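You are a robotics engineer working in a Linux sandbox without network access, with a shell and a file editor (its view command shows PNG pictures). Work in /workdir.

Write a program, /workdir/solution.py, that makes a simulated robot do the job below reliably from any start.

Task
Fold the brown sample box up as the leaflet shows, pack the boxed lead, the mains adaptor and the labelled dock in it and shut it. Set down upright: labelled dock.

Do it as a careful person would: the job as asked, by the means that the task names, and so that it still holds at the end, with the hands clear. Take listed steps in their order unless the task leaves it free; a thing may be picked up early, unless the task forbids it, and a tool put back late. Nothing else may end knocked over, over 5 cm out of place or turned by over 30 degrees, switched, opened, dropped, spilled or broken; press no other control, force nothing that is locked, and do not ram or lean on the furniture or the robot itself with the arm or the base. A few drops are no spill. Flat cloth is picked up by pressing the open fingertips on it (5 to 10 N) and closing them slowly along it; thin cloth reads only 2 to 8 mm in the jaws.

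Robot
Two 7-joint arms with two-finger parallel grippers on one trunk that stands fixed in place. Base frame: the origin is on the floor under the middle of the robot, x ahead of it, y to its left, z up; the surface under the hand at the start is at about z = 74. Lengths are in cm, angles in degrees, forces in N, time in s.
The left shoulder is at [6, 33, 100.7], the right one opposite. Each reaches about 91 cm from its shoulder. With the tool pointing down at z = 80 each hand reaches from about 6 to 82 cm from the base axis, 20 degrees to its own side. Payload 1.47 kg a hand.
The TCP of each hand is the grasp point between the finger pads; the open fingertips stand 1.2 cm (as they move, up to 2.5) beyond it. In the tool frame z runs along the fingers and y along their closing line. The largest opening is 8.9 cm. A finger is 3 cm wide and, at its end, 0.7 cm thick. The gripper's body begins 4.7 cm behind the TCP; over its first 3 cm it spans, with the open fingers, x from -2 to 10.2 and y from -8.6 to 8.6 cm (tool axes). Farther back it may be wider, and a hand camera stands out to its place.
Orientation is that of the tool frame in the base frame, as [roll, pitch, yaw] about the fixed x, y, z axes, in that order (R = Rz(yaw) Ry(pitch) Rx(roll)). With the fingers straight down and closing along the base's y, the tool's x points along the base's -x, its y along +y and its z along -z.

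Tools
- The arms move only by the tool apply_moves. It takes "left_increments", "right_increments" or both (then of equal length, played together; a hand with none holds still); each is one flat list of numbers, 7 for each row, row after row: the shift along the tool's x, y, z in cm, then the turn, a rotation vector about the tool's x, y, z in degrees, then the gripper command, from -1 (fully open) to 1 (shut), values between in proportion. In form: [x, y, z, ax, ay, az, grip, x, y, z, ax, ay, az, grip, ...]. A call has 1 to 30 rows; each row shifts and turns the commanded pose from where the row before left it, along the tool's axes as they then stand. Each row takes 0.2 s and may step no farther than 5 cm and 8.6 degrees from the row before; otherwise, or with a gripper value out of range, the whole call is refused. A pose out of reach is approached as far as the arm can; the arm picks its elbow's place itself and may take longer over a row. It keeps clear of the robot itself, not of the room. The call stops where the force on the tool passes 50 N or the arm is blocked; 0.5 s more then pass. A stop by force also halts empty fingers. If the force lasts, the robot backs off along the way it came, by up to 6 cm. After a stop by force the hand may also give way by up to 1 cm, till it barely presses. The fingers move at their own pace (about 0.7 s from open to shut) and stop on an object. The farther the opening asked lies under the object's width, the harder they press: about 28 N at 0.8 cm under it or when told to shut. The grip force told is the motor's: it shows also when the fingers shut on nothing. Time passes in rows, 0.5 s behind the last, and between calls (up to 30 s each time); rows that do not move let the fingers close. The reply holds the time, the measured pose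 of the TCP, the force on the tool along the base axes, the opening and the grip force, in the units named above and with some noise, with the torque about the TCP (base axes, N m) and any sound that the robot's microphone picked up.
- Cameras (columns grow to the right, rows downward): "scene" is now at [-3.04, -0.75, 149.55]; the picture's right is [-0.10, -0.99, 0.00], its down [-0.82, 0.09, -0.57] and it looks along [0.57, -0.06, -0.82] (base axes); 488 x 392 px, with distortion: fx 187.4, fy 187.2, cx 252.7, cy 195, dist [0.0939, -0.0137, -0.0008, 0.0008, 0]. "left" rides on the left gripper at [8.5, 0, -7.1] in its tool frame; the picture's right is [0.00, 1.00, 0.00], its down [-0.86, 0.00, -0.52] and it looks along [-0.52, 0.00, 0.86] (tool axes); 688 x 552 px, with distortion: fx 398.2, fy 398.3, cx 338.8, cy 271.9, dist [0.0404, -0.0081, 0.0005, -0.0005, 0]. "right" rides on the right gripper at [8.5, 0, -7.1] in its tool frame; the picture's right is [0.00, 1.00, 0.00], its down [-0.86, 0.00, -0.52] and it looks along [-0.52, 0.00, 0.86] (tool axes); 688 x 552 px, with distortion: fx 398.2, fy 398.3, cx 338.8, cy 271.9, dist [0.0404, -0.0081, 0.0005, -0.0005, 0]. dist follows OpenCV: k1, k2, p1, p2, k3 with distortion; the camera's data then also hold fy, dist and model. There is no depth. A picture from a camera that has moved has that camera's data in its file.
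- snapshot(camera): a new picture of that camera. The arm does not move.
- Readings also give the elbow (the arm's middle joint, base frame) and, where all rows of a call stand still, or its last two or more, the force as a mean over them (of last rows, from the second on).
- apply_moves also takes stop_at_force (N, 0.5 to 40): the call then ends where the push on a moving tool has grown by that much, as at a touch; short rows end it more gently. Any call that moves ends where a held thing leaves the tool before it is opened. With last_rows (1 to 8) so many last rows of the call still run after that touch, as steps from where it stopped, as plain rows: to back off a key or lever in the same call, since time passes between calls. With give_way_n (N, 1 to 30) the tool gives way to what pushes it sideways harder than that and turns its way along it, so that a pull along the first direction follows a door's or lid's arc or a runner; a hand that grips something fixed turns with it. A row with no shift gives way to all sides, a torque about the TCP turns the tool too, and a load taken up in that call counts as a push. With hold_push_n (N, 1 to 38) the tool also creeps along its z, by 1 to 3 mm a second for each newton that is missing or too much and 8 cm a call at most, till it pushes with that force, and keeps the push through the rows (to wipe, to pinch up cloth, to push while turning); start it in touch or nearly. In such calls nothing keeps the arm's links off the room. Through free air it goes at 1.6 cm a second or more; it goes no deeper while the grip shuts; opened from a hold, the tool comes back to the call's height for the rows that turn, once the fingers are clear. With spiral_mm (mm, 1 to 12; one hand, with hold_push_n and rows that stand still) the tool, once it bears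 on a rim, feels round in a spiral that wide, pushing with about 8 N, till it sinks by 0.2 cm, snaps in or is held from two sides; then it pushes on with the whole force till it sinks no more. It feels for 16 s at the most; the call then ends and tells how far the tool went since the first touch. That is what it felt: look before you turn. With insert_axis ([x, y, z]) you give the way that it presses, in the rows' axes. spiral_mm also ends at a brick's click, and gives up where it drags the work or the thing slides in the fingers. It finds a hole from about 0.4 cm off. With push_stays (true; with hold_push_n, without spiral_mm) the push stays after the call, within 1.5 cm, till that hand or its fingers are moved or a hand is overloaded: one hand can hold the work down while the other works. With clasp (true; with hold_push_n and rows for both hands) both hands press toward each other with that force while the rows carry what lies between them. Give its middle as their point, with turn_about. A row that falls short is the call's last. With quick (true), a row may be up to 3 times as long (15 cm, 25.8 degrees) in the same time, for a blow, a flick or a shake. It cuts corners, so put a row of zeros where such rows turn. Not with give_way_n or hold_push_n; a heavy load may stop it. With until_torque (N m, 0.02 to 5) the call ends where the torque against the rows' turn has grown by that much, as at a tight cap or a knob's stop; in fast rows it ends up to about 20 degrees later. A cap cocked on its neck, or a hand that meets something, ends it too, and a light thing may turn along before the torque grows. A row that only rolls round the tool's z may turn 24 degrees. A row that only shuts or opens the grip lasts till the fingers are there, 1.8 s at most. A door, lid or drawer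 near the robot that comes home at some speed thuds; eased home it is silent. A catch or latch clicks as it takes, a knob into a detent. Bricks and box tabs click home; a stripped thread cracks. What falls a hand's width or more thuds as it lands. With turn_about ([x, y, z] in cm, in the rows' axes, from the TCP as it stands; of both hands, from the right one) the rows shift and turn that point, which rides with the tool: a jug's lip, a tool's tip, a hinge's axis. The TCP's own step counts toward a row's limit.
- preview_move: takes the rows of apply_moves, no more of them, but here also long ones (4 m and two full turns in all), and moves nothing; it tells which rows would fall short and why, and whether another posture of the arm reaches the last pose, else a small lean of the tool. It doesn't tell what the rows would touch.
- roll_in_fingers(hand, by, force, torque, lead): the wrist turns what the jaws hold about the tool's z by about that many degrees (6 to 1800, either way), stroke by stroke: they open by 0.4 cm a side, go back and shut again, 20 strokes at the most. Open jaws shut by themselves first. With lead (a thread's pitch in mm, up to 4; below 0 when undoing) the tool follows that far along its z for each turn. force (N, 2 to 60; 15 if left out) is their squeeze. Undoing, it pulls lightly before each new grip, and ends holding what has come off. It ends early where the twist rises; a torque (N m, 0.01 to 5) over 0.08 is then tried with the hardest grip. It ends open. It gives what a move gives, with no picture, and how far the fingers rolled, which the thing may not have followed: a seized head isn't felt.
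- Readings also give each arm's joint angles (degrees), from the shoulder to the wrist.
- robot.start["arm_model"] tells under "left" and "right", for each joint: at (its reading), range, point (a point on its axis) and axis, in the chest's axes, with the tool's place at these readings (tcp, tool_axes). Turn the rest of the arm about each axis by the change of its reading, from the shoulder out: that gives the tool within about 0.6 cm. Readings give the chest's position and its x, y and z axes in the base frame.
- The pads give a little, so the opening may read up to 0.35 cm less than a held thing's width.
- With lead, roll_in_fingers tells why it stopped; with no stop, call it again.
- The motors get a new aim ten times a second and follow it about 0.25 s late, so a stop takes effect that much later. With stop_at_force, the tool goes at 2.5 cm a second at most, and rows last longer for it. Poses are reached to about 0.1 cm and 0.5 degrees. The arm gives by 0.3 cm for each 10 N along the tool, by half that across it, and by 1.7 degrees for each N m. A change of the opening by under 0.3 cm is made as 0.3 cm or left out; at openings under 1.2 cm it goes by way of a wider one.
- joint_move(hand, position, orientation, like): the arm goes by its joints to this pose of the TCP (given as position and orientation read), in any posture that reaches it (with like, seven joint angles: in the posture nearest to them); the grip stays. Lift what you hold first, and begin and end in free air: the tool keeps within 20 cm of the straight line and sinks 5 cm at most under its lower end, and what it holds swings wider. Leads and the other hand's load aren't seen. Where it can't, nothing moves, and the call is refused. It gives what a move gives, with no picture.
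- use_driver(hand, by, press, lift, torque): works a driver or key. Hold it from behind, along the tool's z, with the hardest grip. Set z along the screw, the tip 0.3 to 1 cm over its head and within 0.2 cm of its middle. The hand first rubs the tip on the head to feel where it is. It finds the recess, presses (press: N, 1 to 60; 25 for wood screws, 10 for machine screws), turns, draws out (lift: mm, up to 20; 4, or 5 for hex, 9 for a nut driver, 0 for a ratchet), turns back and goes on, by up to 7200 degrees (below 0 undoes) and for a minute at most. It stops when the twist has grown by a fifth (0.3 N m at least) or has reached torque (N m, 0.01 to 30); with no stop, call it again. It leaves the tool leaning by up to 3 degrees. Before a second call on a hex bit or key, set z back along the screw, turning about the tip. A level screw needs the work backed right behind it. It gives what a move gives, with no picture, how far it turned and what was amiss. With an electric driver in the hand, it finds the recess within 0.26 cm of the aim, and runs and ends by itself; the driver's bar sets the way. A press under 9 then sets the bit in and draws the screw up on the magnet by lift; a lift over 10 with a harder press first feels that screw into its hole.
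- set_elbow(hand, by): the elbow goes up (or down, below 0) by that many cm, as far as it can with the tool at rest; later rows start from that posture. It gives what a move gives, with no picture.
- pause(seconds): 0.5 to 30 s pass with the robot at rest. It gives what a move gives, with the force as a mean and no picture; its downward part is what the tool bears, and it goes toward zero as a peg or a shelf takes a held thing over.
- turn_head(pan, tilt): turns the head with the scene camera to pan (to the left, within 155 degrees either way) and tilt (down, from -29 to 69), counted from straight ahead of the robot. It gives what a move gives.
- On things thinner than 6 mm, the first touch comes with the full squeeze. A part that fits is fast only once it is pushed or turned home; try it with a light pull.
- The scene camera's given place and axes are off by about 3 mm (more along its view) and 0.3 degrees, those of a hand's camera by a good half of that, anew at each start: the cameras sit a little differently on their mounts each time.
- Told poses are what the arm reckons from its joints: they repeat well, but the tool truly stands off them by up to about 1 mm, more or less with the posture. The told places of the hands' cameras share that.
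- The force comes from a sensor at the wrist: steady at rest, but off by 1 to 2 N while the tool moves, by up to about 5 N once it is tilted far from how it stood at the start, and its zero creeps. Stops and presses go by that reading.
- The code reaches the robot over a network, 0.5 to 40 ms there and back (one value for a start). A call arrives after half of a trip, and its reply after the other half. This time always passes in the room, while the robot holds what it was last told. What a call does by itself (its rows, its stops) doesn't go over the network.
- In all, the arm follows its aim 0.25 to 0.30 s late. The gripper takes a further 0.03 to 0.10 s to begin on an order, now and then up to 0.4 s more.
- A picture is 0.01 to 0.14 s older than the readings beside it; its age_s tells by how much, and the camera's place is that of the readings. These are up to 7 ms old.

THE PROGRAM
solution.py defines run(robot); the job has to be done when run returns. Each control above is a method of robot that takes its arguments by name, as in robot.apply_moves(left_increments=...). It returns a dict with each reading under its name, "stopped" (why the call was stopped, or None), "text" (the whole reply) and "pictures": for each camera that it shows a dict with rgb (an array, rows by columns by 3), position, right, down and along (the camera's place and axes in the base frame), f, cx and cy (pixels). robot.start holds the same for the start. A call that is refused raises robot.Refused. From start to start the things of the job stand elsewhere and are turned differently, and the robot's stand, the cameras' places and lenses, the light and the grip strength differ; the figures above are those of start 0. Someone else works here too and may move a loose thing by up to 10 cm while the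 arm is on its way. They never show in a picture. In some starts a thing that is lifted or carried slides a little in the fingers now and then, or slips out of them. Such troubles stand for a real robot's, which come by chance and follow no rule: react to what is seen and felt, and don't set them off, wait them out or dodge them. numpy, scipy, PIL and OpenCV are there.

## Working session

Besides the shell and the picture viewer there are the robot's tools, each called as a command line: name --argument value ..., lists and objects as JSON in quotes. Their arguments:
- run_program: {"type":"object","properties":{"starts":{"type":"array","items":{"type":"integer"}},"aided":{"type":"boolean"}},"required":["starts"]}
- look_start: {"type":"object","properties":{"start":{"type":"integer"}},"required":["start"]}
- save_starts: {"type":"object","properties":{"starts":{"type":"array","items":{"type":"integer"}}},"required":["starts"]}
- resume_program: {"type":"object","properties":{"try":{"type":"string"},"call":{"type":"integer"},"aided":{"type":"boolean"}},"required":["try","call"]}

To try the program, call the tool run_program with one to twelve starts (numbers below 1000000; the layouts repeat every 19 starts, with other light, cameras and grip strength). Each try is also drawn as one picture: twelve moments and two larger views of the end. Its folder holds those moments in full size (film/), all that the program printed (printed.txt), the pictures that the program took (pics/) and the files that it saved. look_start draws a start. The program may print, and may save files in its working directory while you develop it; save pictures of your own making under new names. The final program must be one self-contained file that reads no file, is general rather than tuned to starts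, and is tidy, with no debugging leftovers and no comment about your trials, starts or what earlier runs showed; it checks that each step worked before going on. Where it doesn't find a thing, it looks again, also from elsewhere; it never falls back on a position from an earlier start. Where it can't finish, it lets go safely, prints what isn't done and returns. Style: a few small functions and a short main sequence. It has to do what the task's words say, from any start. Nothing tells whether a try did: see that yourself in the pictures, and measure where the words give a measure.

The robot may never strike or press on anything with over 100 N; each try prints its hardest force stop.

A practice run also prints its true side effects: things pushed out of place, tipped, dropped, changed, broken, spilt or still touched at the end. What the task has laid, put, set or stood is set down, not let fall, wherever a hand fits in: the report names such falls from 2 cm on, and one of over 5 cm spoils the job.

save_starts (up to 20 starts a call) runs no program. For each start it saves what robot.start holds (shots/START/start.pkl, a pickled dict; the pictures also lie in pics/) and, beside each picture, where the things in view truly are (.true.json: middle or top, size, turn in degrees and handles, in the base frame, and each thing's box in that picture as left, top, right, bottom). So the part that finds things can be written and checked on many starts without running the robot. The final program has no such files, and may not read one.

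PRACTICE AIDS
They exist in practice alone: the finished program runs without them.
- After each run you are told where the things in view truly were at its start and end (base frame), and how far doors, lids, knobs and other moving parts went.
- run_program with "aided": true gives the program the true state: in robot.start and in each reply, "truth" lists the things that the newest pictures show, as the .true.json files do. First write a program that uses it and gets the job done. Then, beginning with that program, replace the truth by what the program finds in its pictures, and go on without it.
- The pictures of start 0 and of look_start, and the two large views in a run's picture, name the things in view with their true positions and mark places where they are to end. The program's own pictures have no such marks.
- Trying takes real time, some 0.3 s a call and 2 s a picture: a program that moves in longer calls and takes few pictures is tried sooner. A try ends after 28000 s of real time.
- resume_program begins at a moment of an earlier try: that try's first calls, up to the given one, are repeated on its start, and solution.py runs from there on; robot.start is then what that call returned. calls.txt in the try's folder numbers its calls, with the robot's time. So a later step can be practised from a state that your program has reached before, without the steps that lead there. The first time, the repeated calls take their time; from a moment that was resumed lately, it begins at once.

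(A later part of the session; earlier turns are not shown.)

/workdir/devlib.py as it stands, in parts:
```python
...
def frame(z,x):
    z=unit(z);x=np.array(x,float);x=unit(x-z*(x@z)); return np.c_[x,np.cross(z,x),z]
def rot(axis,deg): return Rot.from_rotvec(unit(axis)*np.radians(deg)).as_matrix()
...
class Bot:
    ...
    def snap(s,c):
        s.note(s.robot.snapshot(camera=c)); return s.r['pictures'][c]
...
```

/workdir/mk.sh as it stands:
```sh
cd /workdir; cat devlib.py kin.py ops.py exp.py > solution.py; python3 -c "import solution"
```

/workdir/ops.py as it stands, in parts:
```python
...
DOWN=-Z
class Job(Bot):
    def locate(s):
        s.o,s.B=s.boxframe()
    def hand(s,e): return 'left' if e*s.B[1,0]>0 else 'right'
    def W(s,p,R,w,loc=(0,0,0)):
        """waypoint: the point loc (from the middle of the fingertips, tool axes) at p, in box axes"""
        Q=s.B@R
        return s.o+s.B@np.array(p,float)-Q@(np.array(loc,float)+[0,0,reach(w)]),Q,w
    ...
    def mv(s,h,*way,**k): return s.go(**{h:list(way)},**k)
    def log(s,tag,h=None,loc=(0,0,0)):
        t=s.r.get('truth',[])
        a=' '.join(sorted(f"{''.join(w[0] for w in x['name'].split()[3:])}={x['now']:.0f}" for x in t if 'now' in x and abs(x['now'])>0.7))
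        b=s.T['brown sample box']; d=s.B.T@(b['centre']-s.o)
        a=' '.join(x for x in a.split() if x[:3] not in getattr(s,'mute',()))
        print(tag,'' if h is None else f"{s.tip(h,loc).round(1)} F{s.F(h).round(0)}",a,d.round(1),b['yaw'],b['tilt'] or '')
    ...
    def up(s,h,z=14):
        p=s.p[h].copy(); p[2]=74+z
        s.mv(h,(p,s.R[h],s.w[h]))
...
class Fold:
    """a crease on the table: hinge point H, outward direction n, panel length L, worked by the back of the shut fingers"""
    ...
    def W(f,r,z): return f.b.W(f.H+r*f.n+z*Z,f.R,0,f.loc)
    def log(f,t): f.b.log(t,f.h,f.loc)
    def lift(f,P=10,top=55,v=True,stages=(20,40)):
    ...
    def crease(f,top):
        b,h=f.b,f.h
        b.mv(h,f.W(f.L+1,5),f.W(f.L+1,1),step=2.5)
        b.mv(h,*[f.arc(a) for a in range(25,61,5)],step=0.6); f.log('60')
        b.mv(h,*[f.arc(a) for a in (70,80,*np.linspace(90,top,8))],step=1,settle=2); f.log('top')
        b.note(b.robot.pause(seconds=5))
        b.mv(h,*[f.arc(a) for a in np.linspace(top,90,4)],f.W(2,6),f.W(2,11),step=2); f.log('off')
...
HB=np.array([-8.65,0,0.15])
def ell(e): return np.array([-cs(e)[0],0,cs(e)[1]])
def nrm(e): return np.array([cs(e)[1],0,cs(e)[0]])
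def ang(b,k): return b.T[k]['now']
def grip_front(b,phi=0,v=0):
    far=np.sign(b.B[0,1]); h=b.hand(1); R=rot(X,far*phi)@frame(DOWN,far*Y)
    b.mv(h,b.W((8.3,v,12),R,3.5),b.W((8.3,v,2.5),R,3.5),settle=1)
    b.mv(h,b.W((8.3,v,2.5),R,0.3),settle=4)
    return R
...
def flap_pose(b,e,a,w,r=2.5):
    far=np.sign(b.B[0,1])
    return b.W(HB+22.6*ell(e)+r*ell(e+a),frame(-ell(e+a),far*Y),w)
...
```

resume_program --try "035_start5" --call 150 --aided true

```text
start 5: the program ran to its end; ended at 461 s after 35 calls; force stops 0; side effects: sample box front is still touched; sample box inner is still touched; picture: runs/036_start5/film.png
truly, at the start (base frame, cm): brown sample box middle [42.7, 27.3, 74.1], turned 170.0 degrees; boxed lead middle [48.0, -22.5, 75.4], turned -30.0 degrees; brown sample box inside top [42.7, 27.1, 74.3], turned 170.0 degrees; mains adaptor middle [43.7, -29.5, 75.7], turned -35.0 degrees; labelled dock middle [39.2, -36.8, 76.8], turned -28.0 degrees; brown sample box back wall middle [40.8, 15.6, 74.1], turned to -0.0 degrees (shut 90.0, open 0.0); brown sample box left back ear middle [55.0, 13.8, 74.1], turned to 0.0 degrees (shut 90.0, open 0.0); brown sample box left side middle [56.8, 24.9, 74.1], turned to 0.0 degrees (shut 90.0, open 0.0); yellow tray middle [43.7, -29.5, 74.6], turned -32.0 degrees; brown sample box lid middle [38.9, 4.5, 74.1], turned to 0.0 degrees (shut 90.0, open 0.0); brown sample box front wall middle [44.7, 38.9, 74.1], turned to -0.0 degrees (shut 90.0, open 0.0); brown sample box right back ear middle [26.8, 18.5, 74.1], turned to 0.0 degrees (shut 90.0, open 0.0); brown sample box left lid wing middle [51.8, 1.9, 74.1], turned to 0.0 degrees (shut 90.0, open 0.0); brown sample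 box left front ear middle [58.7, 36.0, 74.1], turned to -0.0 degrees (shut 90.0, open 0.0); brown sample box right side middle [28.6, 29.6, 74.1], turned to 0.0 degrees (shut 90.0, open 0.0); brown sample box wall top middle [45.3, 42.4, 74.1], turned to -0.0 degrees (shut 90.0, open 0.0)
truly, at the end (base frame, cm): brown sample box middle [47.0, 25.9, 74.2], turned 180.0 degrees; boxed lead middle [48.0, -22.5, 75.4], turned -30.0 degrees; brown sample box inside top [47.0, 25.7, 74.3], turned 180.0 degrees; mains adaptor middle [43.7, -29.5, 75.7], turned -35.0 degrees; labelled dock middle [39.2, -36.8, 76.8], turned -28.0 degrees; brown sample box inner wall middle [47.0, 33.9, 77.6], turned to 104.1 degrees (shut 90.0, open 0.0); brown sample box wall top middle [47.0, 34.2, 80.6], turned to 76.2 degrees (shut 90.0, open 0.0); brown sample box front wall middle [47.0, 34.6, 77.4], turned to 89.8 degrees (shut 90.0, open 0.0); brown sample box left lid wing middle [58.0, 2.6, 78.1], turned to 80.3 degrees (shut 90.0, open 0.0); brown sample box right side middle [35.8, 26.0, 77.3], turned to 88.6 degrees (shut 90.0, open 0.0); brown sample box left side middle [58.2, 25.9, 77.4], turned to 88.6 degrees (shut 90.0, open 0.0); brown sample box right back ear middle [38.7, 17.2, 77.4], turned to 82.2 degrees (shut 90.0, open 0.0); brown sample box left back ear middle [55.3, 17.1, 77.4], turned to 82.1 degrees (shut 90.0, open 0.0); brown sample box lid middle [46.9, 2.9, 75.6], turned to -0.8 degrees (shut 90.0, open 0.0); brown sample box lid flap middle [46.9, -6.4, 78.8], turned to 58.4 degrees (shut 90.0, open 0.0); box leaflet middle [80.5, 2.1, 87.3], turned -93.0 degrees
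truly, parts that move: brown sample box back wall turns from 90 (shut) to 0 (open) degrees: -0 at the start, -0 to 85.8 on the way, 6.2 at the end; brown sample box left back ear turns from 90 (shut) to 0 (open) degrees: 0 at the start, 0 to 89.3 on the way, 82.1 at the end; brown sample box left side turns from 90 (shut) to 0 (open) degrees: 0 at the start, 0 to 88.8 on the way, 88.6 at the end; brown sample box lid turns from 90 (shut) to 0 (open) degrees: 0 at the start, -2.6 to 9.1 on the way, -0.8 at the end; brown sample box front wall turns from 90 (shut) to 0 (open) degrees: -0 at the start, -0 to 90.4 on the way, 89.8 at the end; brown sample box right back ear turns from 90 (shut) to 0 (open) degrees: 0 at the start, 0 to 89.3 on the way, 82.2 at the end; brown sample box left lid wing turns from 90 (shut) to 0 (open) degrees: 0 at the start, 0 to 80.3 on the way, 80.3 at the end; brown sample box left front ear turns from 90 (shut) to 0 (open) degrees: -0 at the start, -0 to 90 on the way, 89.6 at the end
moved [ 8.4 -0.   2.5] F[-0.  0.  1.] bw=31 l=-2 [0.  0.  0.2] 180.0 
   !! ['the right forearm leant on something, up to 14 N']
forked [-18.6   6.1  20.3] F[-0. -0. -0.] bw=30 l=-2 [-0.1 -0.   0.2] 180.0 
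top [-15.7   0.9  21.3] F[-0.  0. -0.] bw=30 l=-2 [-0.1 -0.1  0.2] -180.0 
off [-27.4   5.2  23.3] F[-0. -1. -1.] bw=30 l=-2 [-0.1 -0.1  0.2] -180.0 
forked [-18.5 -14.5  15.9] F[-1. -0. -0.] bw=57 l=2 [-0.1 -0.1  0.2] -180.0 
top [-15.4  -9.7  17.9] F[-1. -1. -1.] bw=58 [-0.1 -0.   0.2] 180.0 
off [-28.8 -12.6  17.8] F[-0. -1. -0.] bw=34 [-0.1 -0.   0.2] 180.0 
forked [-29.3  -0.1  14.3] F[-0. -1. -0.] bw=35 [-0.1 -0.   0.2] 180.0 
top [-28.2  -0.   10.6] F[1. 0. 1.] bw=22 lf=104 [0.  0.  0.2] 180.0 
off [-28.1  -0.   20.8] F[0. 0. 0.] bw=29 lf=59 [-0.1 -0.   0.2] 180.0 
over [-22.7   8.7   9.4] F[0. 0. 0.] bw=28 l=-1 lf=59 [-0.1 -0.   0.2] 180.0 
down [-25.2   8.8   3.1] F[-0.  0.  0.] bw=11 l=-3 lf=59 [-0.1 -0.   0.2] 180.0 
top [-25.2   7.4   2.1] F[ 0.  0. -0.] bw=8 l=-3 lf=58 [-0.1 -0.   0.2] 180.0 
off [-18.6  14.3  16.8] F[0. 0. 0.] bw=7 l=-3 lf=58 [-0.1 -0.   0.2] 180.0 
over [-25.2  -8.7   3.5] F[ 1. -2.  2.] bw=1 l=-1 lf=58 [-0.1  0.4  0.2] 177.0 
down [-25.2  -8.8   3.3] F[ 0. -2.  2.] bw=1 l=-1 lf=58 [-0.1  0.4  0.2] 177.0 
top [-25.2  -7.5   2.3] F[ 0. -3.  3.] lf=58 [-0.1  0.4  0.2] 177.0 
off [-24.2 -14.3  11.7] F[-0.  0.  0.] bw=6 l=-1 lf=58 [-0.1 -0.   0.2] 180.0
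```

View /workdir/runs/036_start5/film.png

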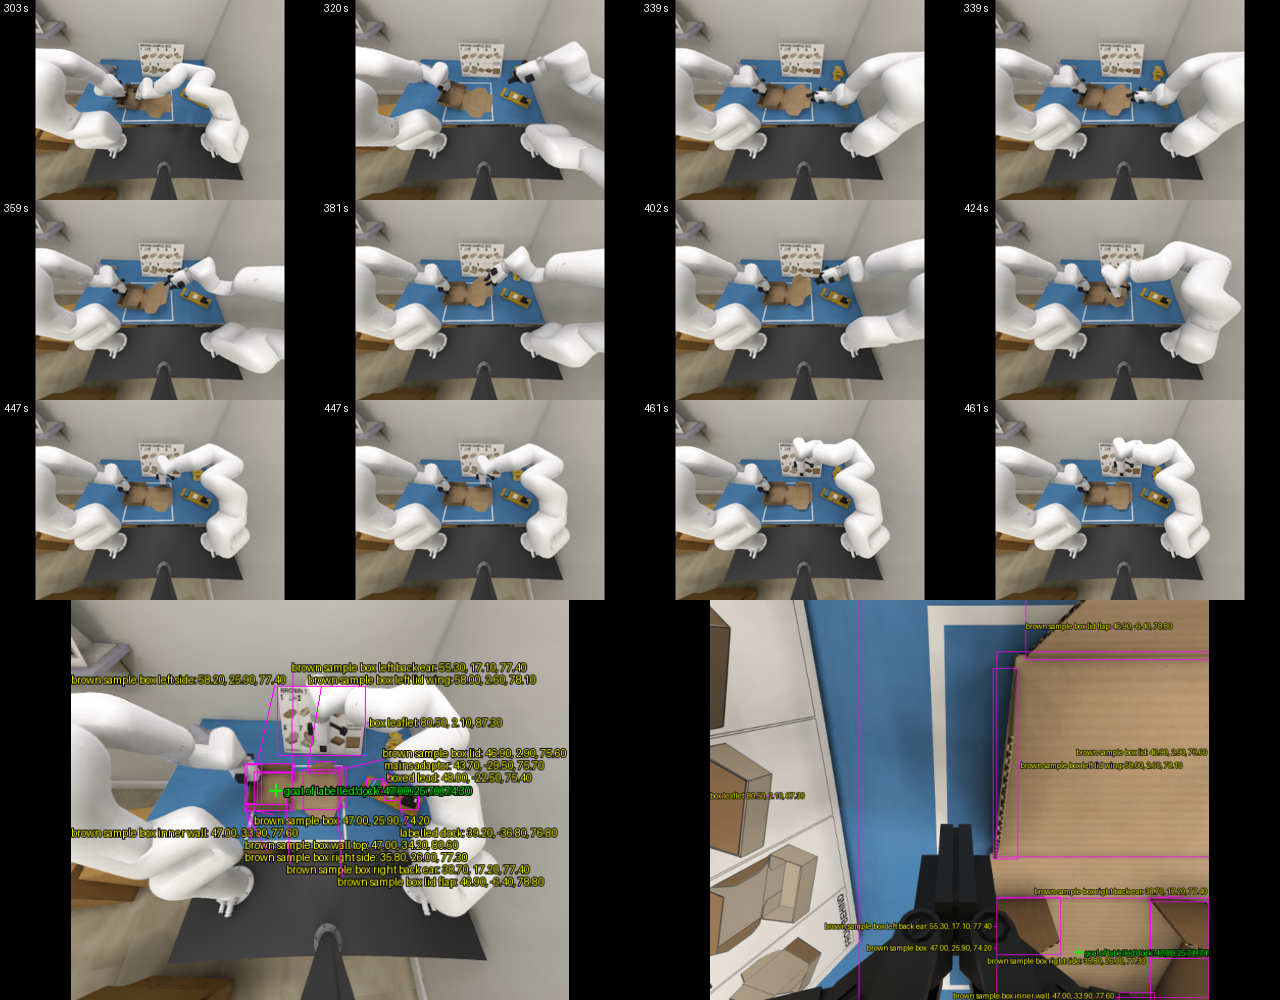

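```bash
cd /workdir && tail -38 runs/036_start5/calls.txt | tr '\n' ';' && ls runs/036_start5/film runs/036_start5/pics
```

```text
148 347.8 s apply_moves;149 353.3 s pause;150 358.8 s apply_moves;151 360.0 s apply_moves;152 362.5 s apply_moves;153 363.8 s joint_move;154 365.7 s apply_moves;155 369.1 s apply_moves;156 373.0 s apply_moves;157 376.5 s pause;158 380.7 s apply_moves;159 382.8 s joint_move;160 384.7 s apply_moves;161 388.2 s apply_moves;162 392.2 s apply_moves;163 395.7 s pause;164 399.9 s apply_moves;165 401.5 s joint_move;166 402.9 s apply_moves;167 404.4 s apply_moves;168 408.6 s apply_moves;169 412.1 s pause;170 416.0 s apply_moves;171 419.1 s joint_move;172 420.8 s apply_moves;173 424.3 s apply_moves;174 427.3 s apply_moves;175 429.2 s apply_moves;176 434.7 s pause;177 440.1 s apply_moves;178 441.8 s joint_move;179 443.6 s apply_moves;180 447.1 s apply_moves;181 449.0 s apply_moves;182 451.0 s apply_moves;183 456.5 s pause;184 460.6 s apply_moves;185 460.6 s snapshot;runs/036_start5/film:
00_303s.png
01_320s.png
02_339s.png
03_339s.png
04_359s.png
05_381s.png
06_402s.png
07_424s.png
08_447s.png
09_447s.png
10_461s.png
11_461s.png

runs/036_start5/pics:
233_scene.json
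233_scene.png
```

```bash
cd /workdir
cat >> ops.py <<'E'
def press(b,h,u,v,R,loc,force):
    b.mv(h,b.W((u,v,9),R,0,loc),b.W((u,v,1),R,0,loc),settle=2)
    b.mv(h,b.W((u,v,-1),R,0,loc),step=0.2,opts={'stop_at_force':4})
    b.mv(h,(b.p[h],b.R[h],0),settle=5,opts={'hold_push_n':force,'push_stays':True,'insert_axis':[float(x) for x in b.R[h].T@DOWN]}); b.locate()
def hold_lid(b):
    h=b.hand(1); far=np.sign(b.B[0,1]); R=rot(Y,25)@frame(DOWN,far*Y); loc=(0,0.6*np.sign(R[0,1]),0)
    b.mv(h,b.W((-10,0,16),R,0,loc))
    press(b,h,-17.5,0,R,loc,25)
def wing(b,s,top=158,lift=True):
    f=Fold(b,b.hand(-1),(-25.2,s*10.7,0),s*Y,5.6,-X)
    b.mv(f.h,f.W(7,12))
    if lift: f.lift(); b.locate()
    f.crease(top)
def lift_lid(b):
    h=b.hand(-1); e=ang(b,'back wall')+ang(b,'lid')*0.7; a=ang(b,'lid flap')
    b.mv(h,flap_pose(b,e,a,4,12),flap_pose(b,e,a,4,2.8),settle=1)
    b.mv(h,flap_pose(b,e,a,0,2.8),settle=4); b.log('forked',h)
    b.mv(h,*[flap_pose(b,x,a,0,2.8) for x in np.linspace(e,70,12)],step=2,settle=2); b.log('up',h)
    b.mv(h,*[flap_pose(b,x,a,0,2.8) for x in np.linspace(70,35,7)],*[flap_pose(b,35,a,3,2.8)]*4,flap_pose(b,35,a,3,9),step=2,settle=2); b.log('off',h)
def lid_touch(b,beta,lam,a,lean=40,depth=0.15):
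    """fingertip on the outer face of the lid, a from its hinge"""
    e=beta+lam; R=rot(Y,-lean)@frame(DOWN,-X)
    loc=(-1.6 if e<180-lean else 1.6,0,0)
    k=np.clip((e-(170-lean))/20,0,1)
    return b.W(HB+6.3*ell(beta)+a*ell(e)-depth*nrm(e),R,0,(-1.6+3.2*k,0,0))
def shut(b):
    h=b.hand(-1); e=ang(b,'back wall')+ang(b,'lid')*0.7
    b.mv(h,lid_touch(b,e+10,0,27),lid_touch(b,e-10,0,24),lid_touch(b,e-10,0,14.5),step=2,settle=1); b.log('under',h)
    b.mv(h,*[lid_touch(b,x,0,a) for x,a in np.linspace((e-10,14.5),(60,14),6)],*[lid_touch(b,x,0,a) for x,a in np.linspace((60,14),(90,6),7)],step=1.2,settle=1); b.log('upright',h)
    for lam in (15,30,37,44,51,58,64):
        b.mv(h,lid_touch(b,91,lam-4,6),lid_touch(b,91,lam,6),step=0.4,settle=1); b.log(lam,h)
E
cat > exp.py <<'E'
def run(robot):
    b=Job(robot); b.w['left']=0.3; b.w['right']=0; b.locate(); b.mute=('lfe','rfe','iw=','fw=','ls=','rs=','lbe','rbe','wt=')
    b.mv('right',b.W((-34,-14,18),frame(DOWN,-X),0))
    b.mv('left',(b.p['left'],b.R['left'],3),settle=3); b.up('left',17)
    hold_lid(b); b.log('held','left')
    wing(b,-1,lift=False); b.locate(); wing(b,1)
    b.up('left',17); b.mv('right',b.W((-36,0,18),frame(DOWN,-X),0)); b.locate()
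    R=grip_front(b); b.locate(); b.snap('scene'); b.log('grip')
    lift_lid(b)
    b.snap('scene')
    shut(b)
    b.snap('scene')
E
sh mk.sh
```

```text
(no output)
```

resume_program --try "036_start5" --call 185 --aided true

```text
start 5: the program crashed; ended at 546 s after 39 calls; force stops 0; side effects: sample box front is still touched; sample box inner is still touched; sample box flap is still touched; picture: runs/037_start5/film.png
truly, at the start (base frame, cm): brown sample box middle [42.7, 27.3, 74.1], turned 170.0 degrees; boxed lead middle [48.0, -22.5, 75.4], turned -30.0 degrees; brown sample box inside top [42.7, 27.1, 74.3], turned 170.0 degrees; mains adaptor middle [43.7, -29.5, 75.7], turned -35.0 degrees; labelled dock middle [39.2, -36.8, 76.8], turned -28.0 degrees; brown sample box back wall middle [40.8, 15.6, 74.1], turned to -0.0 degrees (shut 90.0, open 0.0); brown sample box left back ear middle [55.0, 13.8, 74.1], turned to 0.0 degrees (shut 90.0, open 0.0); brown sample box left side middle [56.8, 24.9, 74.1], turned to 0.0 degrees (shut 90.0, open 0.0); yellow tray middle [43.7, -29.5, 74.6], turned -32.0 degrees; brown sample box lid middle [38.9, 4.5, 74.1], turned to 0.0 degrees (shut 90.0, open 0.0); brown sample box front wall middle [44.7, 38.9, 74.1], turned to -0.0 degrees (shut 90.0, open 0.0); brown sample box right back ear middle [26.8, 18.5, 74.1], turned to 0.0 degrees (shut 90.0, open 0.0); brown sample box left lid wing middle [51.8, 1.9, 74.1], turned to 0.0 degrees (shut 90.0, open 0.0); brown sample box left front ear middle [58.7, 36.0, 74.1], turned to -0.0 degrees (shut 90.0, open 0.0); brown sample box right side middle [28.6, 29.6, 74.1], turned to 0.0 degrees (shut 90.0, open 0.0); brown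 sample box wall top middle [45.3, 42.4, 74.1], turned to -0.0 degrees (shut 90.0, open 0.0)
truly, at the end (base frame, cm): brown sample box middle [47.1, 25.7, 74.2], turned 180.0 degrees; boxed lead middle [48.0, -22.5, 75.4], turned -30.0 degrees; brown sample box inside top [47.1, 25.6, 74.3], turned 180.0 degrees; mains adaptor middle [43.7, -29.5, 75.7], turned -35.0 degrees; labelled dock middle [39.2, -36.8, 76.8], turned -28.0 degrees; brown sample box inner wall middle [47.1, 33.8, 77.6], turned to 105.3 degrees (shut 90.0, open 0.0); brown sample box front wall middle [47.1, 34.4, 77.3], turned to 89.9 degrees (shut 90.0, open 0.0); brown sample box lid flap middle [47.0, 7.7, 96.4], turned to 56.4 degrees (shut 90.0, open 0.0); brown sample box wall top middle [47.1, 34.1, 80.6], turned to 74.9 degrees (shut 90.0, open 0.0); brown sample box lid middle [47.0, 9.9, 86.8], turned to 6.8 degrees (shut 90.0, open 0.0); brown sample box right side middle [35.9, 25.8, 77.3], turned to 88.6 degrees (shut 90.0, open 0.0); brown sample box left side middle [58.3, 25.7, 77.4], turned to 88.6 degrees (shut 90.0, open 0.0); brown sample box right lid wing middle [36.4, 12.0, 88.2], turned to 91.5 degrees (shut 90.0, open 0.0); brown sample box left lid wing middle [57.7, 11.9, 88.2], turned to 91.7 degrees (shut 90.0, open 0.0); brown sample box right back ear middle [38.8, 17.3, 77.4], turned to 86.7 degrees (shut 90.0, open 0.0); brown sample box back wall middle [47.1, 15.3, 76.8], turned to 56.5 degrees (shut 90.0, open 0.0)
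truly, parts that move: brown sample box back wall turns from 90 (shut) to 0 (open) degrees: -0 at the start, -0 to 58.2 on the way, 56.5 at the end; brown sample box left back ear turns from 90 (shut) to 0 (open) degrees: 0 at the start, 0 to 86.9 on the way, 82 at the end; brown sample box left side turns from 90 (shut) to 0 (open) degrees: 0 at the start, 0 to 88.6 on the way, 88.6 at the end; brown sample box lid turns from 90 (shut) to 0 (open) degrees: 0 at the start, -2.6 to 6.8 on the way, 6.8 at the end; brown sample box front wall turns from 90 (shut) to 0 (open) degrees: -0 at the start, -0 to 89.9 on the way, 89.9 at the end; brown sample box right back ear turns from 90 (shut) to 0 (open) degrees: 0 at the start, 0 to 86.9 on the way, 86.7 at the end; brown sample box left lid wing turns from 90 (shut) to 0 (open) degrees: 0 at the start, -0.4 to 155.3 on the way, 91.7 at the end; brown sample box left front ear turns from 90 (shut) to 0 (open) degrees: -0 at the start, -0 to -0 on the way, -0 at the end
held [-18.   -0.1   0.4] F[ 4.  7. 21.] bw=4 lf=58 llw=80 [0.  0.  0.8] 180.0 4
60 [-25.1 -14.    3.3] F[-0. -0. -0.] bw=4 lf=58 llw=80 [0.  0.  0.8] 180.0 4
top [-25.1  -6.2   2.3] F[-0. -0.  2.] bw=4 lf=58 llw=155 [0.  0.  0.8] 180.0 4
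off [-25.2 -12.7  11. ] F[-0.  0. -1.] bw=4 lf=58 llw=92 [0.  0.  0.8] 180.0 4
  in [-25.1  16.3   0. ] F[-1. 11.  4.] bw=4 lf=58 llw=92 [0.  0.  0.8] 180.0 4
rolled [-25.1  16.1   0.2] F[ 1.  7. -1.] bw=4 lf=58 llw=92 rlw=5 [ 0.  -0.1  0.8] 180.0 4
yawed [-25.2  16.1   0.3] F[ 0.  7. -1.] bw=4 lf=58 llw=92 rlw=6 [-0.1 -0.1  0.8] -180.0 4
lifted [-25.3  15.9   1.5] F[ 0.  8. -2.] bw=4 lf=58 llw=92 rlw=18 [-0.1 -0.1  0.8] -180.0 4
lifted [-25.2  14.8   3.4] F[-1.  7.  1.] bw=4 lf=58 llw=92 rlw=42 [-0.1 -0.1  0.8] -180.0 4
lifted [-25.2  13.6   4.4] F[-2.  6.  3.] bw=4 lf=58 llw=92 rlw=58 [-0.1 -0.1  0.8] -180.0 4
rest [-25.1  17.3   4.5] F[-0. -0.  0.] bw=4 lf=58 llw=92 rlw=26 [-0.1 -0.1  0.8] -180.0 4
60 [-25.2  14.3   3.3] F[-0.  5.  1.] bw=4 lf=58 llw=92 rlw=60 [0.  0.  0.8] -180.0 4
top [-25.2   6.1   2.2] F[-1.  1.  3.] bw=4 lf=58 llw=92 rlw=156 [0.  0.  0.8] -180.0 4
off [-25.2  12.7  11. ] F[0. 0. 0.] bw=4 lf=58 llw=92 rlw=92 [0.  0.  0.8] -180.0 4
grip  bw=4 l=-1 lf=58 rlw=92 [0.  0.  0.2] -180.0 
forked [-32.5   0.1   3.9] F[-1. -0. -0.] l=-1 lf=59 llw=92 rlw=92 [0.  0.  0.2] 180.0 
   !! ['right hand out of reach, approached as far as the arm can: row 21 (row 21: the arm is stretched; short by 1.1 cm and 2.0 degrees)']
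Traceback (most recent call last):
  File "solution.py", line 344, in run
    lift_lid(b)
    ~~~~~~~~^^^
  File "solution.py", line 322, in lift_lid
    b.mv(h,*[flap_pose(b,x,a,0,2.8) for x in np.linspace(e,70,12)],step=2,settle=2); b.log('up',h)
    ~~~~^^^^^^^^^^^^^^^^^^^^^^^^^^^^^^^^^^^^^^^^^^^^^^^^^^^^^^^^^^^^^^^^^^^^^^^^^^^
  File "solution.py", line 112, in mv
    def mv(s,h,*way,**k): return s.go(**{h:list(way)},**k)
                                 ~~~~^^^^^^^^^^^^^^^^^^^^^
  File "solution.py", line 50, in go
    if any('out of reach' in l for l in odd): raise RuntimeError('short')
                                              ^^^^^^^^^^^^^^^^^^^^^^^^^^^
RuntimeError: short
```

```bash
cd /workdir && cat mk.sh && cat devlib.py kin.py
```

```text
cd /workdir; cat devlib.py kin.py ops.py exp.py > solution.py; python3 -c "import solution"
import numpy as np, pickle
from scipy.spatial.transform import Rotation as Rot
np.set_printoptions(precision=2,suppress=True,linewidth=200)
def unit(v): v=np.array(v,float); return v/np.linalg.norm(v)
def frame(z,x):
    z=unit(z);x=np.array(x,float);x=unit(x-z*(x@z)); return np.c_[x,np.cross(z,x),z]
def rot(axis,deg): return Rot.from_rotvec(unit(axis)*np.radians(deg)).as_matrix()
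def rpy(R): return list(Rot.from_matrix(R).as_euler('xyz',degrees=True))
def reach(w): return np.sqrt(5.5**2-(3.5465-(8.89-w)/2)**2)-2.99
class Bot:
    def __init__(s,robot):
        s.robot=robot; s.r=robot.start; s.p={}; s.R={}; s.w={}
        for h in('left','right'): s.sync(h); s.w[h]=s.r[h+'_opening'] if s.r[h+'_opening']>0.5 else 0
        s.T={}; s.note(s.r); s.K={h:Kin(MODEL,h) for h in('left','right')}
    def note(s,r):
        s.r={**s.r,**r}
        for h in('left','right'):
            if h+'_force' in r and h+'_mean force' not in r: s.r.pop(h+'_mean force',None)
        for t in r.get('truth',[]) if isinstance(r.get('truth',[]),list) else r['truth']['things']: s.T[t['name'].replace('brown sample box ','')]=t
    def sync(s,h):
        s.p[h]=np.array(s.r[h+'_position']); s.R[h]=Rot.from_euler('xyz',s.r[h+'_orientation'],degrees=True).as_matrix()
    def jm(s,h,p,R,like=None):
        q,e=s.K[h].ik(np.array(p,float),R)
        if e>0.1: print('   ik error',h,p,e)
        kw={'like':[float(x) for x in np.degrees(q)]}
        s.note(s.robot.joint_move(hand=h,position=list(map(float,p)),orientation=rpy(R),**kw)); s.p[h]=np.array(p,float); s.R[h]=R
    def rows(s,h,way,step,turn):
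        p,R,w=s.p[h],s.R[h],s.w[h]; out=[]
        for q,Q,ww in way:
            q=np.array(q,float); rv=Rot.from_matrix(R.T@Q).as_rotvec()
            n=max(1,int(np.ceil(max(np.linalg.norm(q-p)/step,np.degrees(np.linalg.norm(rv))/turn)-1e-6)))
            for i in range(1,n+1): out.append((p+(q-p)*i/n,R@Rot.from_rotvec(rv*i/n).as_matrix(),w+(ww-w)*i/n))
            p,R,w=q,Q,ww
        return out
    def go(s,step=3,turn=8,settle=0,opts={},**ways):
        P={h:s.rows(h,w,step,turn) for h,w in ways.items()}
        n=max(map(len,P.values()))+settle
        for h in P: P[h]+= [P[h][-1]]*(n-len(P[h]))
        for i in range(0,n,30):
            kw={}
            for h in P:
                inc=[]
                for q,Q,w in P[h][i:i+30]:
                    inc+=[*(s.R[h].T@(q-s.p[h])),*Rot.from_matrix(s.R[h].T@Q).as_rotvec(degrees=True),float(np.clip(1-2*w/8.89,-1,1))]
                    s.p[h],s.R[h],s.w[h]=q,Q,w
                kw[h+'_increments']=[float(x) for x in inc]
            s.note(s.robot.apply_moves(**kw,**opts))
            odd=[l for l in s.r['text'].split('\n') if not l.startswith(('t:','left_','right_','chest','head','stopped','STOPPED','stops so far')) and 'joints allow' not in l and 'as much as was asked' not in l]
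            if odd: print('   !!',odd)
            if any('out of reach' in l for l in odd): raise RuntimeError('short')
            if s.r['stopped'] or 'hold_push_n' in opts:
                if s.r['stopped'] and 'as much as was asked' not in s.r['stopped']: print('   stopped:',s.r['stopped'])
                for h in P: s.sync(h)
                if s.r['stopped']: break
        return s.r
    def snap(s,c):
        s.note(s.robot.snapshot(camera=c)); return s.r['pictures'][c]
    def show(s,tag,h=None):
        t=s.r.get('truth',[]); t=t if isinstance(t,list) else t['things']
        a=' '.join(f"{''.join(w[0] for w in x['name'].split()[3:])}={x['now']:.0f}" for x in t if 'now' in x)
        b=[(x['centre'],x['yaw'],x['tilt']) for x in t if x['name']=='brown sample box']
        m='' if h is None else f"{h[0]} p={np.array(s.r[h+'_position'])} err={np.array(s.r[h+'_position'])-s.p[h]} F={np.array(s.r.get(h+'_mean force',s.r[h+'_force']))} w={s.r[h+'_opening']}"
        print(tag,m,a,b)
    def boxframe(s):
        b=s.T['brown sample box']; a=np.radians(b['yaw']-90)
        return np.array([*b['centre'][:2],74.0]),np.array([[np.cos(a),-np.sin(a),0],[np.sin(a),np.cos(a),0],[0,0,1]])
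MODEL={'arm_model': {'left': {'at': [26.5, 4.8, 10.92, 92.95, -0.91, 82.24, -142.4], 'range': [[-175.0, 175.0], [-116.0, 118.0], [-175.0, 175.0], [-3.0, 181.0], [-175.0, 175.0], [-95.0, 178.0], [-175.0, 175.0]], 'point': [[6.0, 33.0, 0.0], [6.0, 33.0, 0.0], [8.2, 31.9, 29.2], [12.35, 28.72, 28.77], [40.17, 7.52, 31.88], [40.17, 7.52, 31.88], [46.21, 2.88, 22.19]], 'axis': [[0.0, 0.0, -1.0], [0.4463, 0.8949, 0.0], [-0.075, 0.0374, -0.9965], [0.6071, 0.7944, -0.0159], [-0.7861, 0.6035, 0.1334], [0.6089, 0.7933, -0.0002], [-0.0011, 0.0011, 1.0]], 'slides': [False, False, False, False, False, False, False], 'tcp': [46.23, 2.87, 7.21], 'tool_axes': [[-1.0, -0.0016, -0.0011], [-0.0016, 1.0, -0.0011], [0.0011, -0.0011, -1.0]]}, 'right': {'at': [-88.81, -28.48, 65.4, 106.7, 25.71, 86.37, 151.94], 'range': [[-175.0, 175.0], [-116.0, 118.0], [-175.0, 175.0], [-3.0, 181.0], [-175.0, 175.0], [-95.0, 178.0], [-175.0, 175.0]], 'point': [[6.0, -33.0, 0.0], [6.0, -33.0, 0.0], [5.71, -19.03, 25.75], [10.52, -20.85, 26.8], [42.66, -34.16, 31.63], [42.66, -34.16, 31.63], [49.37, -37.75, 21.93]], 'axis': [[0.0, 0.0, 1.0], [0.9998, 0.0207, 0.0], [-0.0099, 0.4767, 0.879], [0.3997, 0.8076, -0.4335], [0.8808, -0.4694, -0.0624], [0.4703, 0.8825, -0.0007], [0.0005, -0.001, -1.0]], 'slides': [False, False, False, False, False, False, False], 'tcp': [49.38, -37.76, 6.95], 'tool_axes': [[-1.0, -0.0002, -0.0005], [-0.0002, 1.0, -0.001], [0.0005, -0.001, -1.0]]}}, 'chest position': [-0.0, 0.0, 100.71]}

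class Kin:
    def __init__(s,start,h):
        m=start['arm_model'][h]; C=np.array(start['chest position']); s.h=h
        s.q0=np.radians(m['at']); s.pt=np.array(m['point'])+C; s.ax=np.array([unit(a) for a in m['axis']])
        s.tcp=np.array(m['tcp'])+C; s.R0=Rot.from_matrix(np.array(m['tool_axes']).T).as_matrix(); s.lim=np.radians(m['range'])
    def fk(s,q):
        Rs=Rot.from_rotvec(s.ax*(q-s.q0)[:,None]).as_matrix()
        R=np.eye(3); t=np.zeros(3); pts=[]; axs=[]
        for i in range(7):
            pts.append(R@s.pt[i]+t); axs.append(R@s.ax[i])
            t=t+R@(s.pt[i]-Rs[i]@s.pt[i]); R=R@Rs[i]
        return R@s.tcp+t,R@s.R0,np.array(pts),np.array(axs)
    def ik(s,p,R,q=None,pull=0.3):
        """posture with the elbow up (joint 3 near 0)"""
        if q is None:
            d=p-25*R[:,2]-s.pt[0]; az=np.arctan2(d[1],d[0])*s.ax[0,2]
            q=np.array([az,0,0,1.5,0,1.4,0.])
            _,Q,_,axs=s.fk(q); x=R[:,0]
            q[6]=np.arctan2(np.cross(Q[:,0],x)@axs[6],Q[:,0]@x)
        q=q.copy()
        for it in range(60):
            pp,Q,pts,axs=s.fk(q)
            e=np.r_[(p-pp)/30,Rot.from_matrix(R@Q.T).as_rotvec()]
            J=np.r_[np.cross(axs,pp-pts).T/30,axs.T]
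            Ji=J.T@np.linalg.inv(J@J.T+1e-3*np.eye(6))
            g=np.zeros(7); g[2]=-q[2]*pull*(it<45)
            d=Ji@e+g-Ji@(J@g); d*=min(1,0.4/max(1e-9,np.abs(d).max()))
            q=np.clip(q+d,s.lim[:,0],s.lim[:,1])
        return q,np.linalg.norm(e)*30
```

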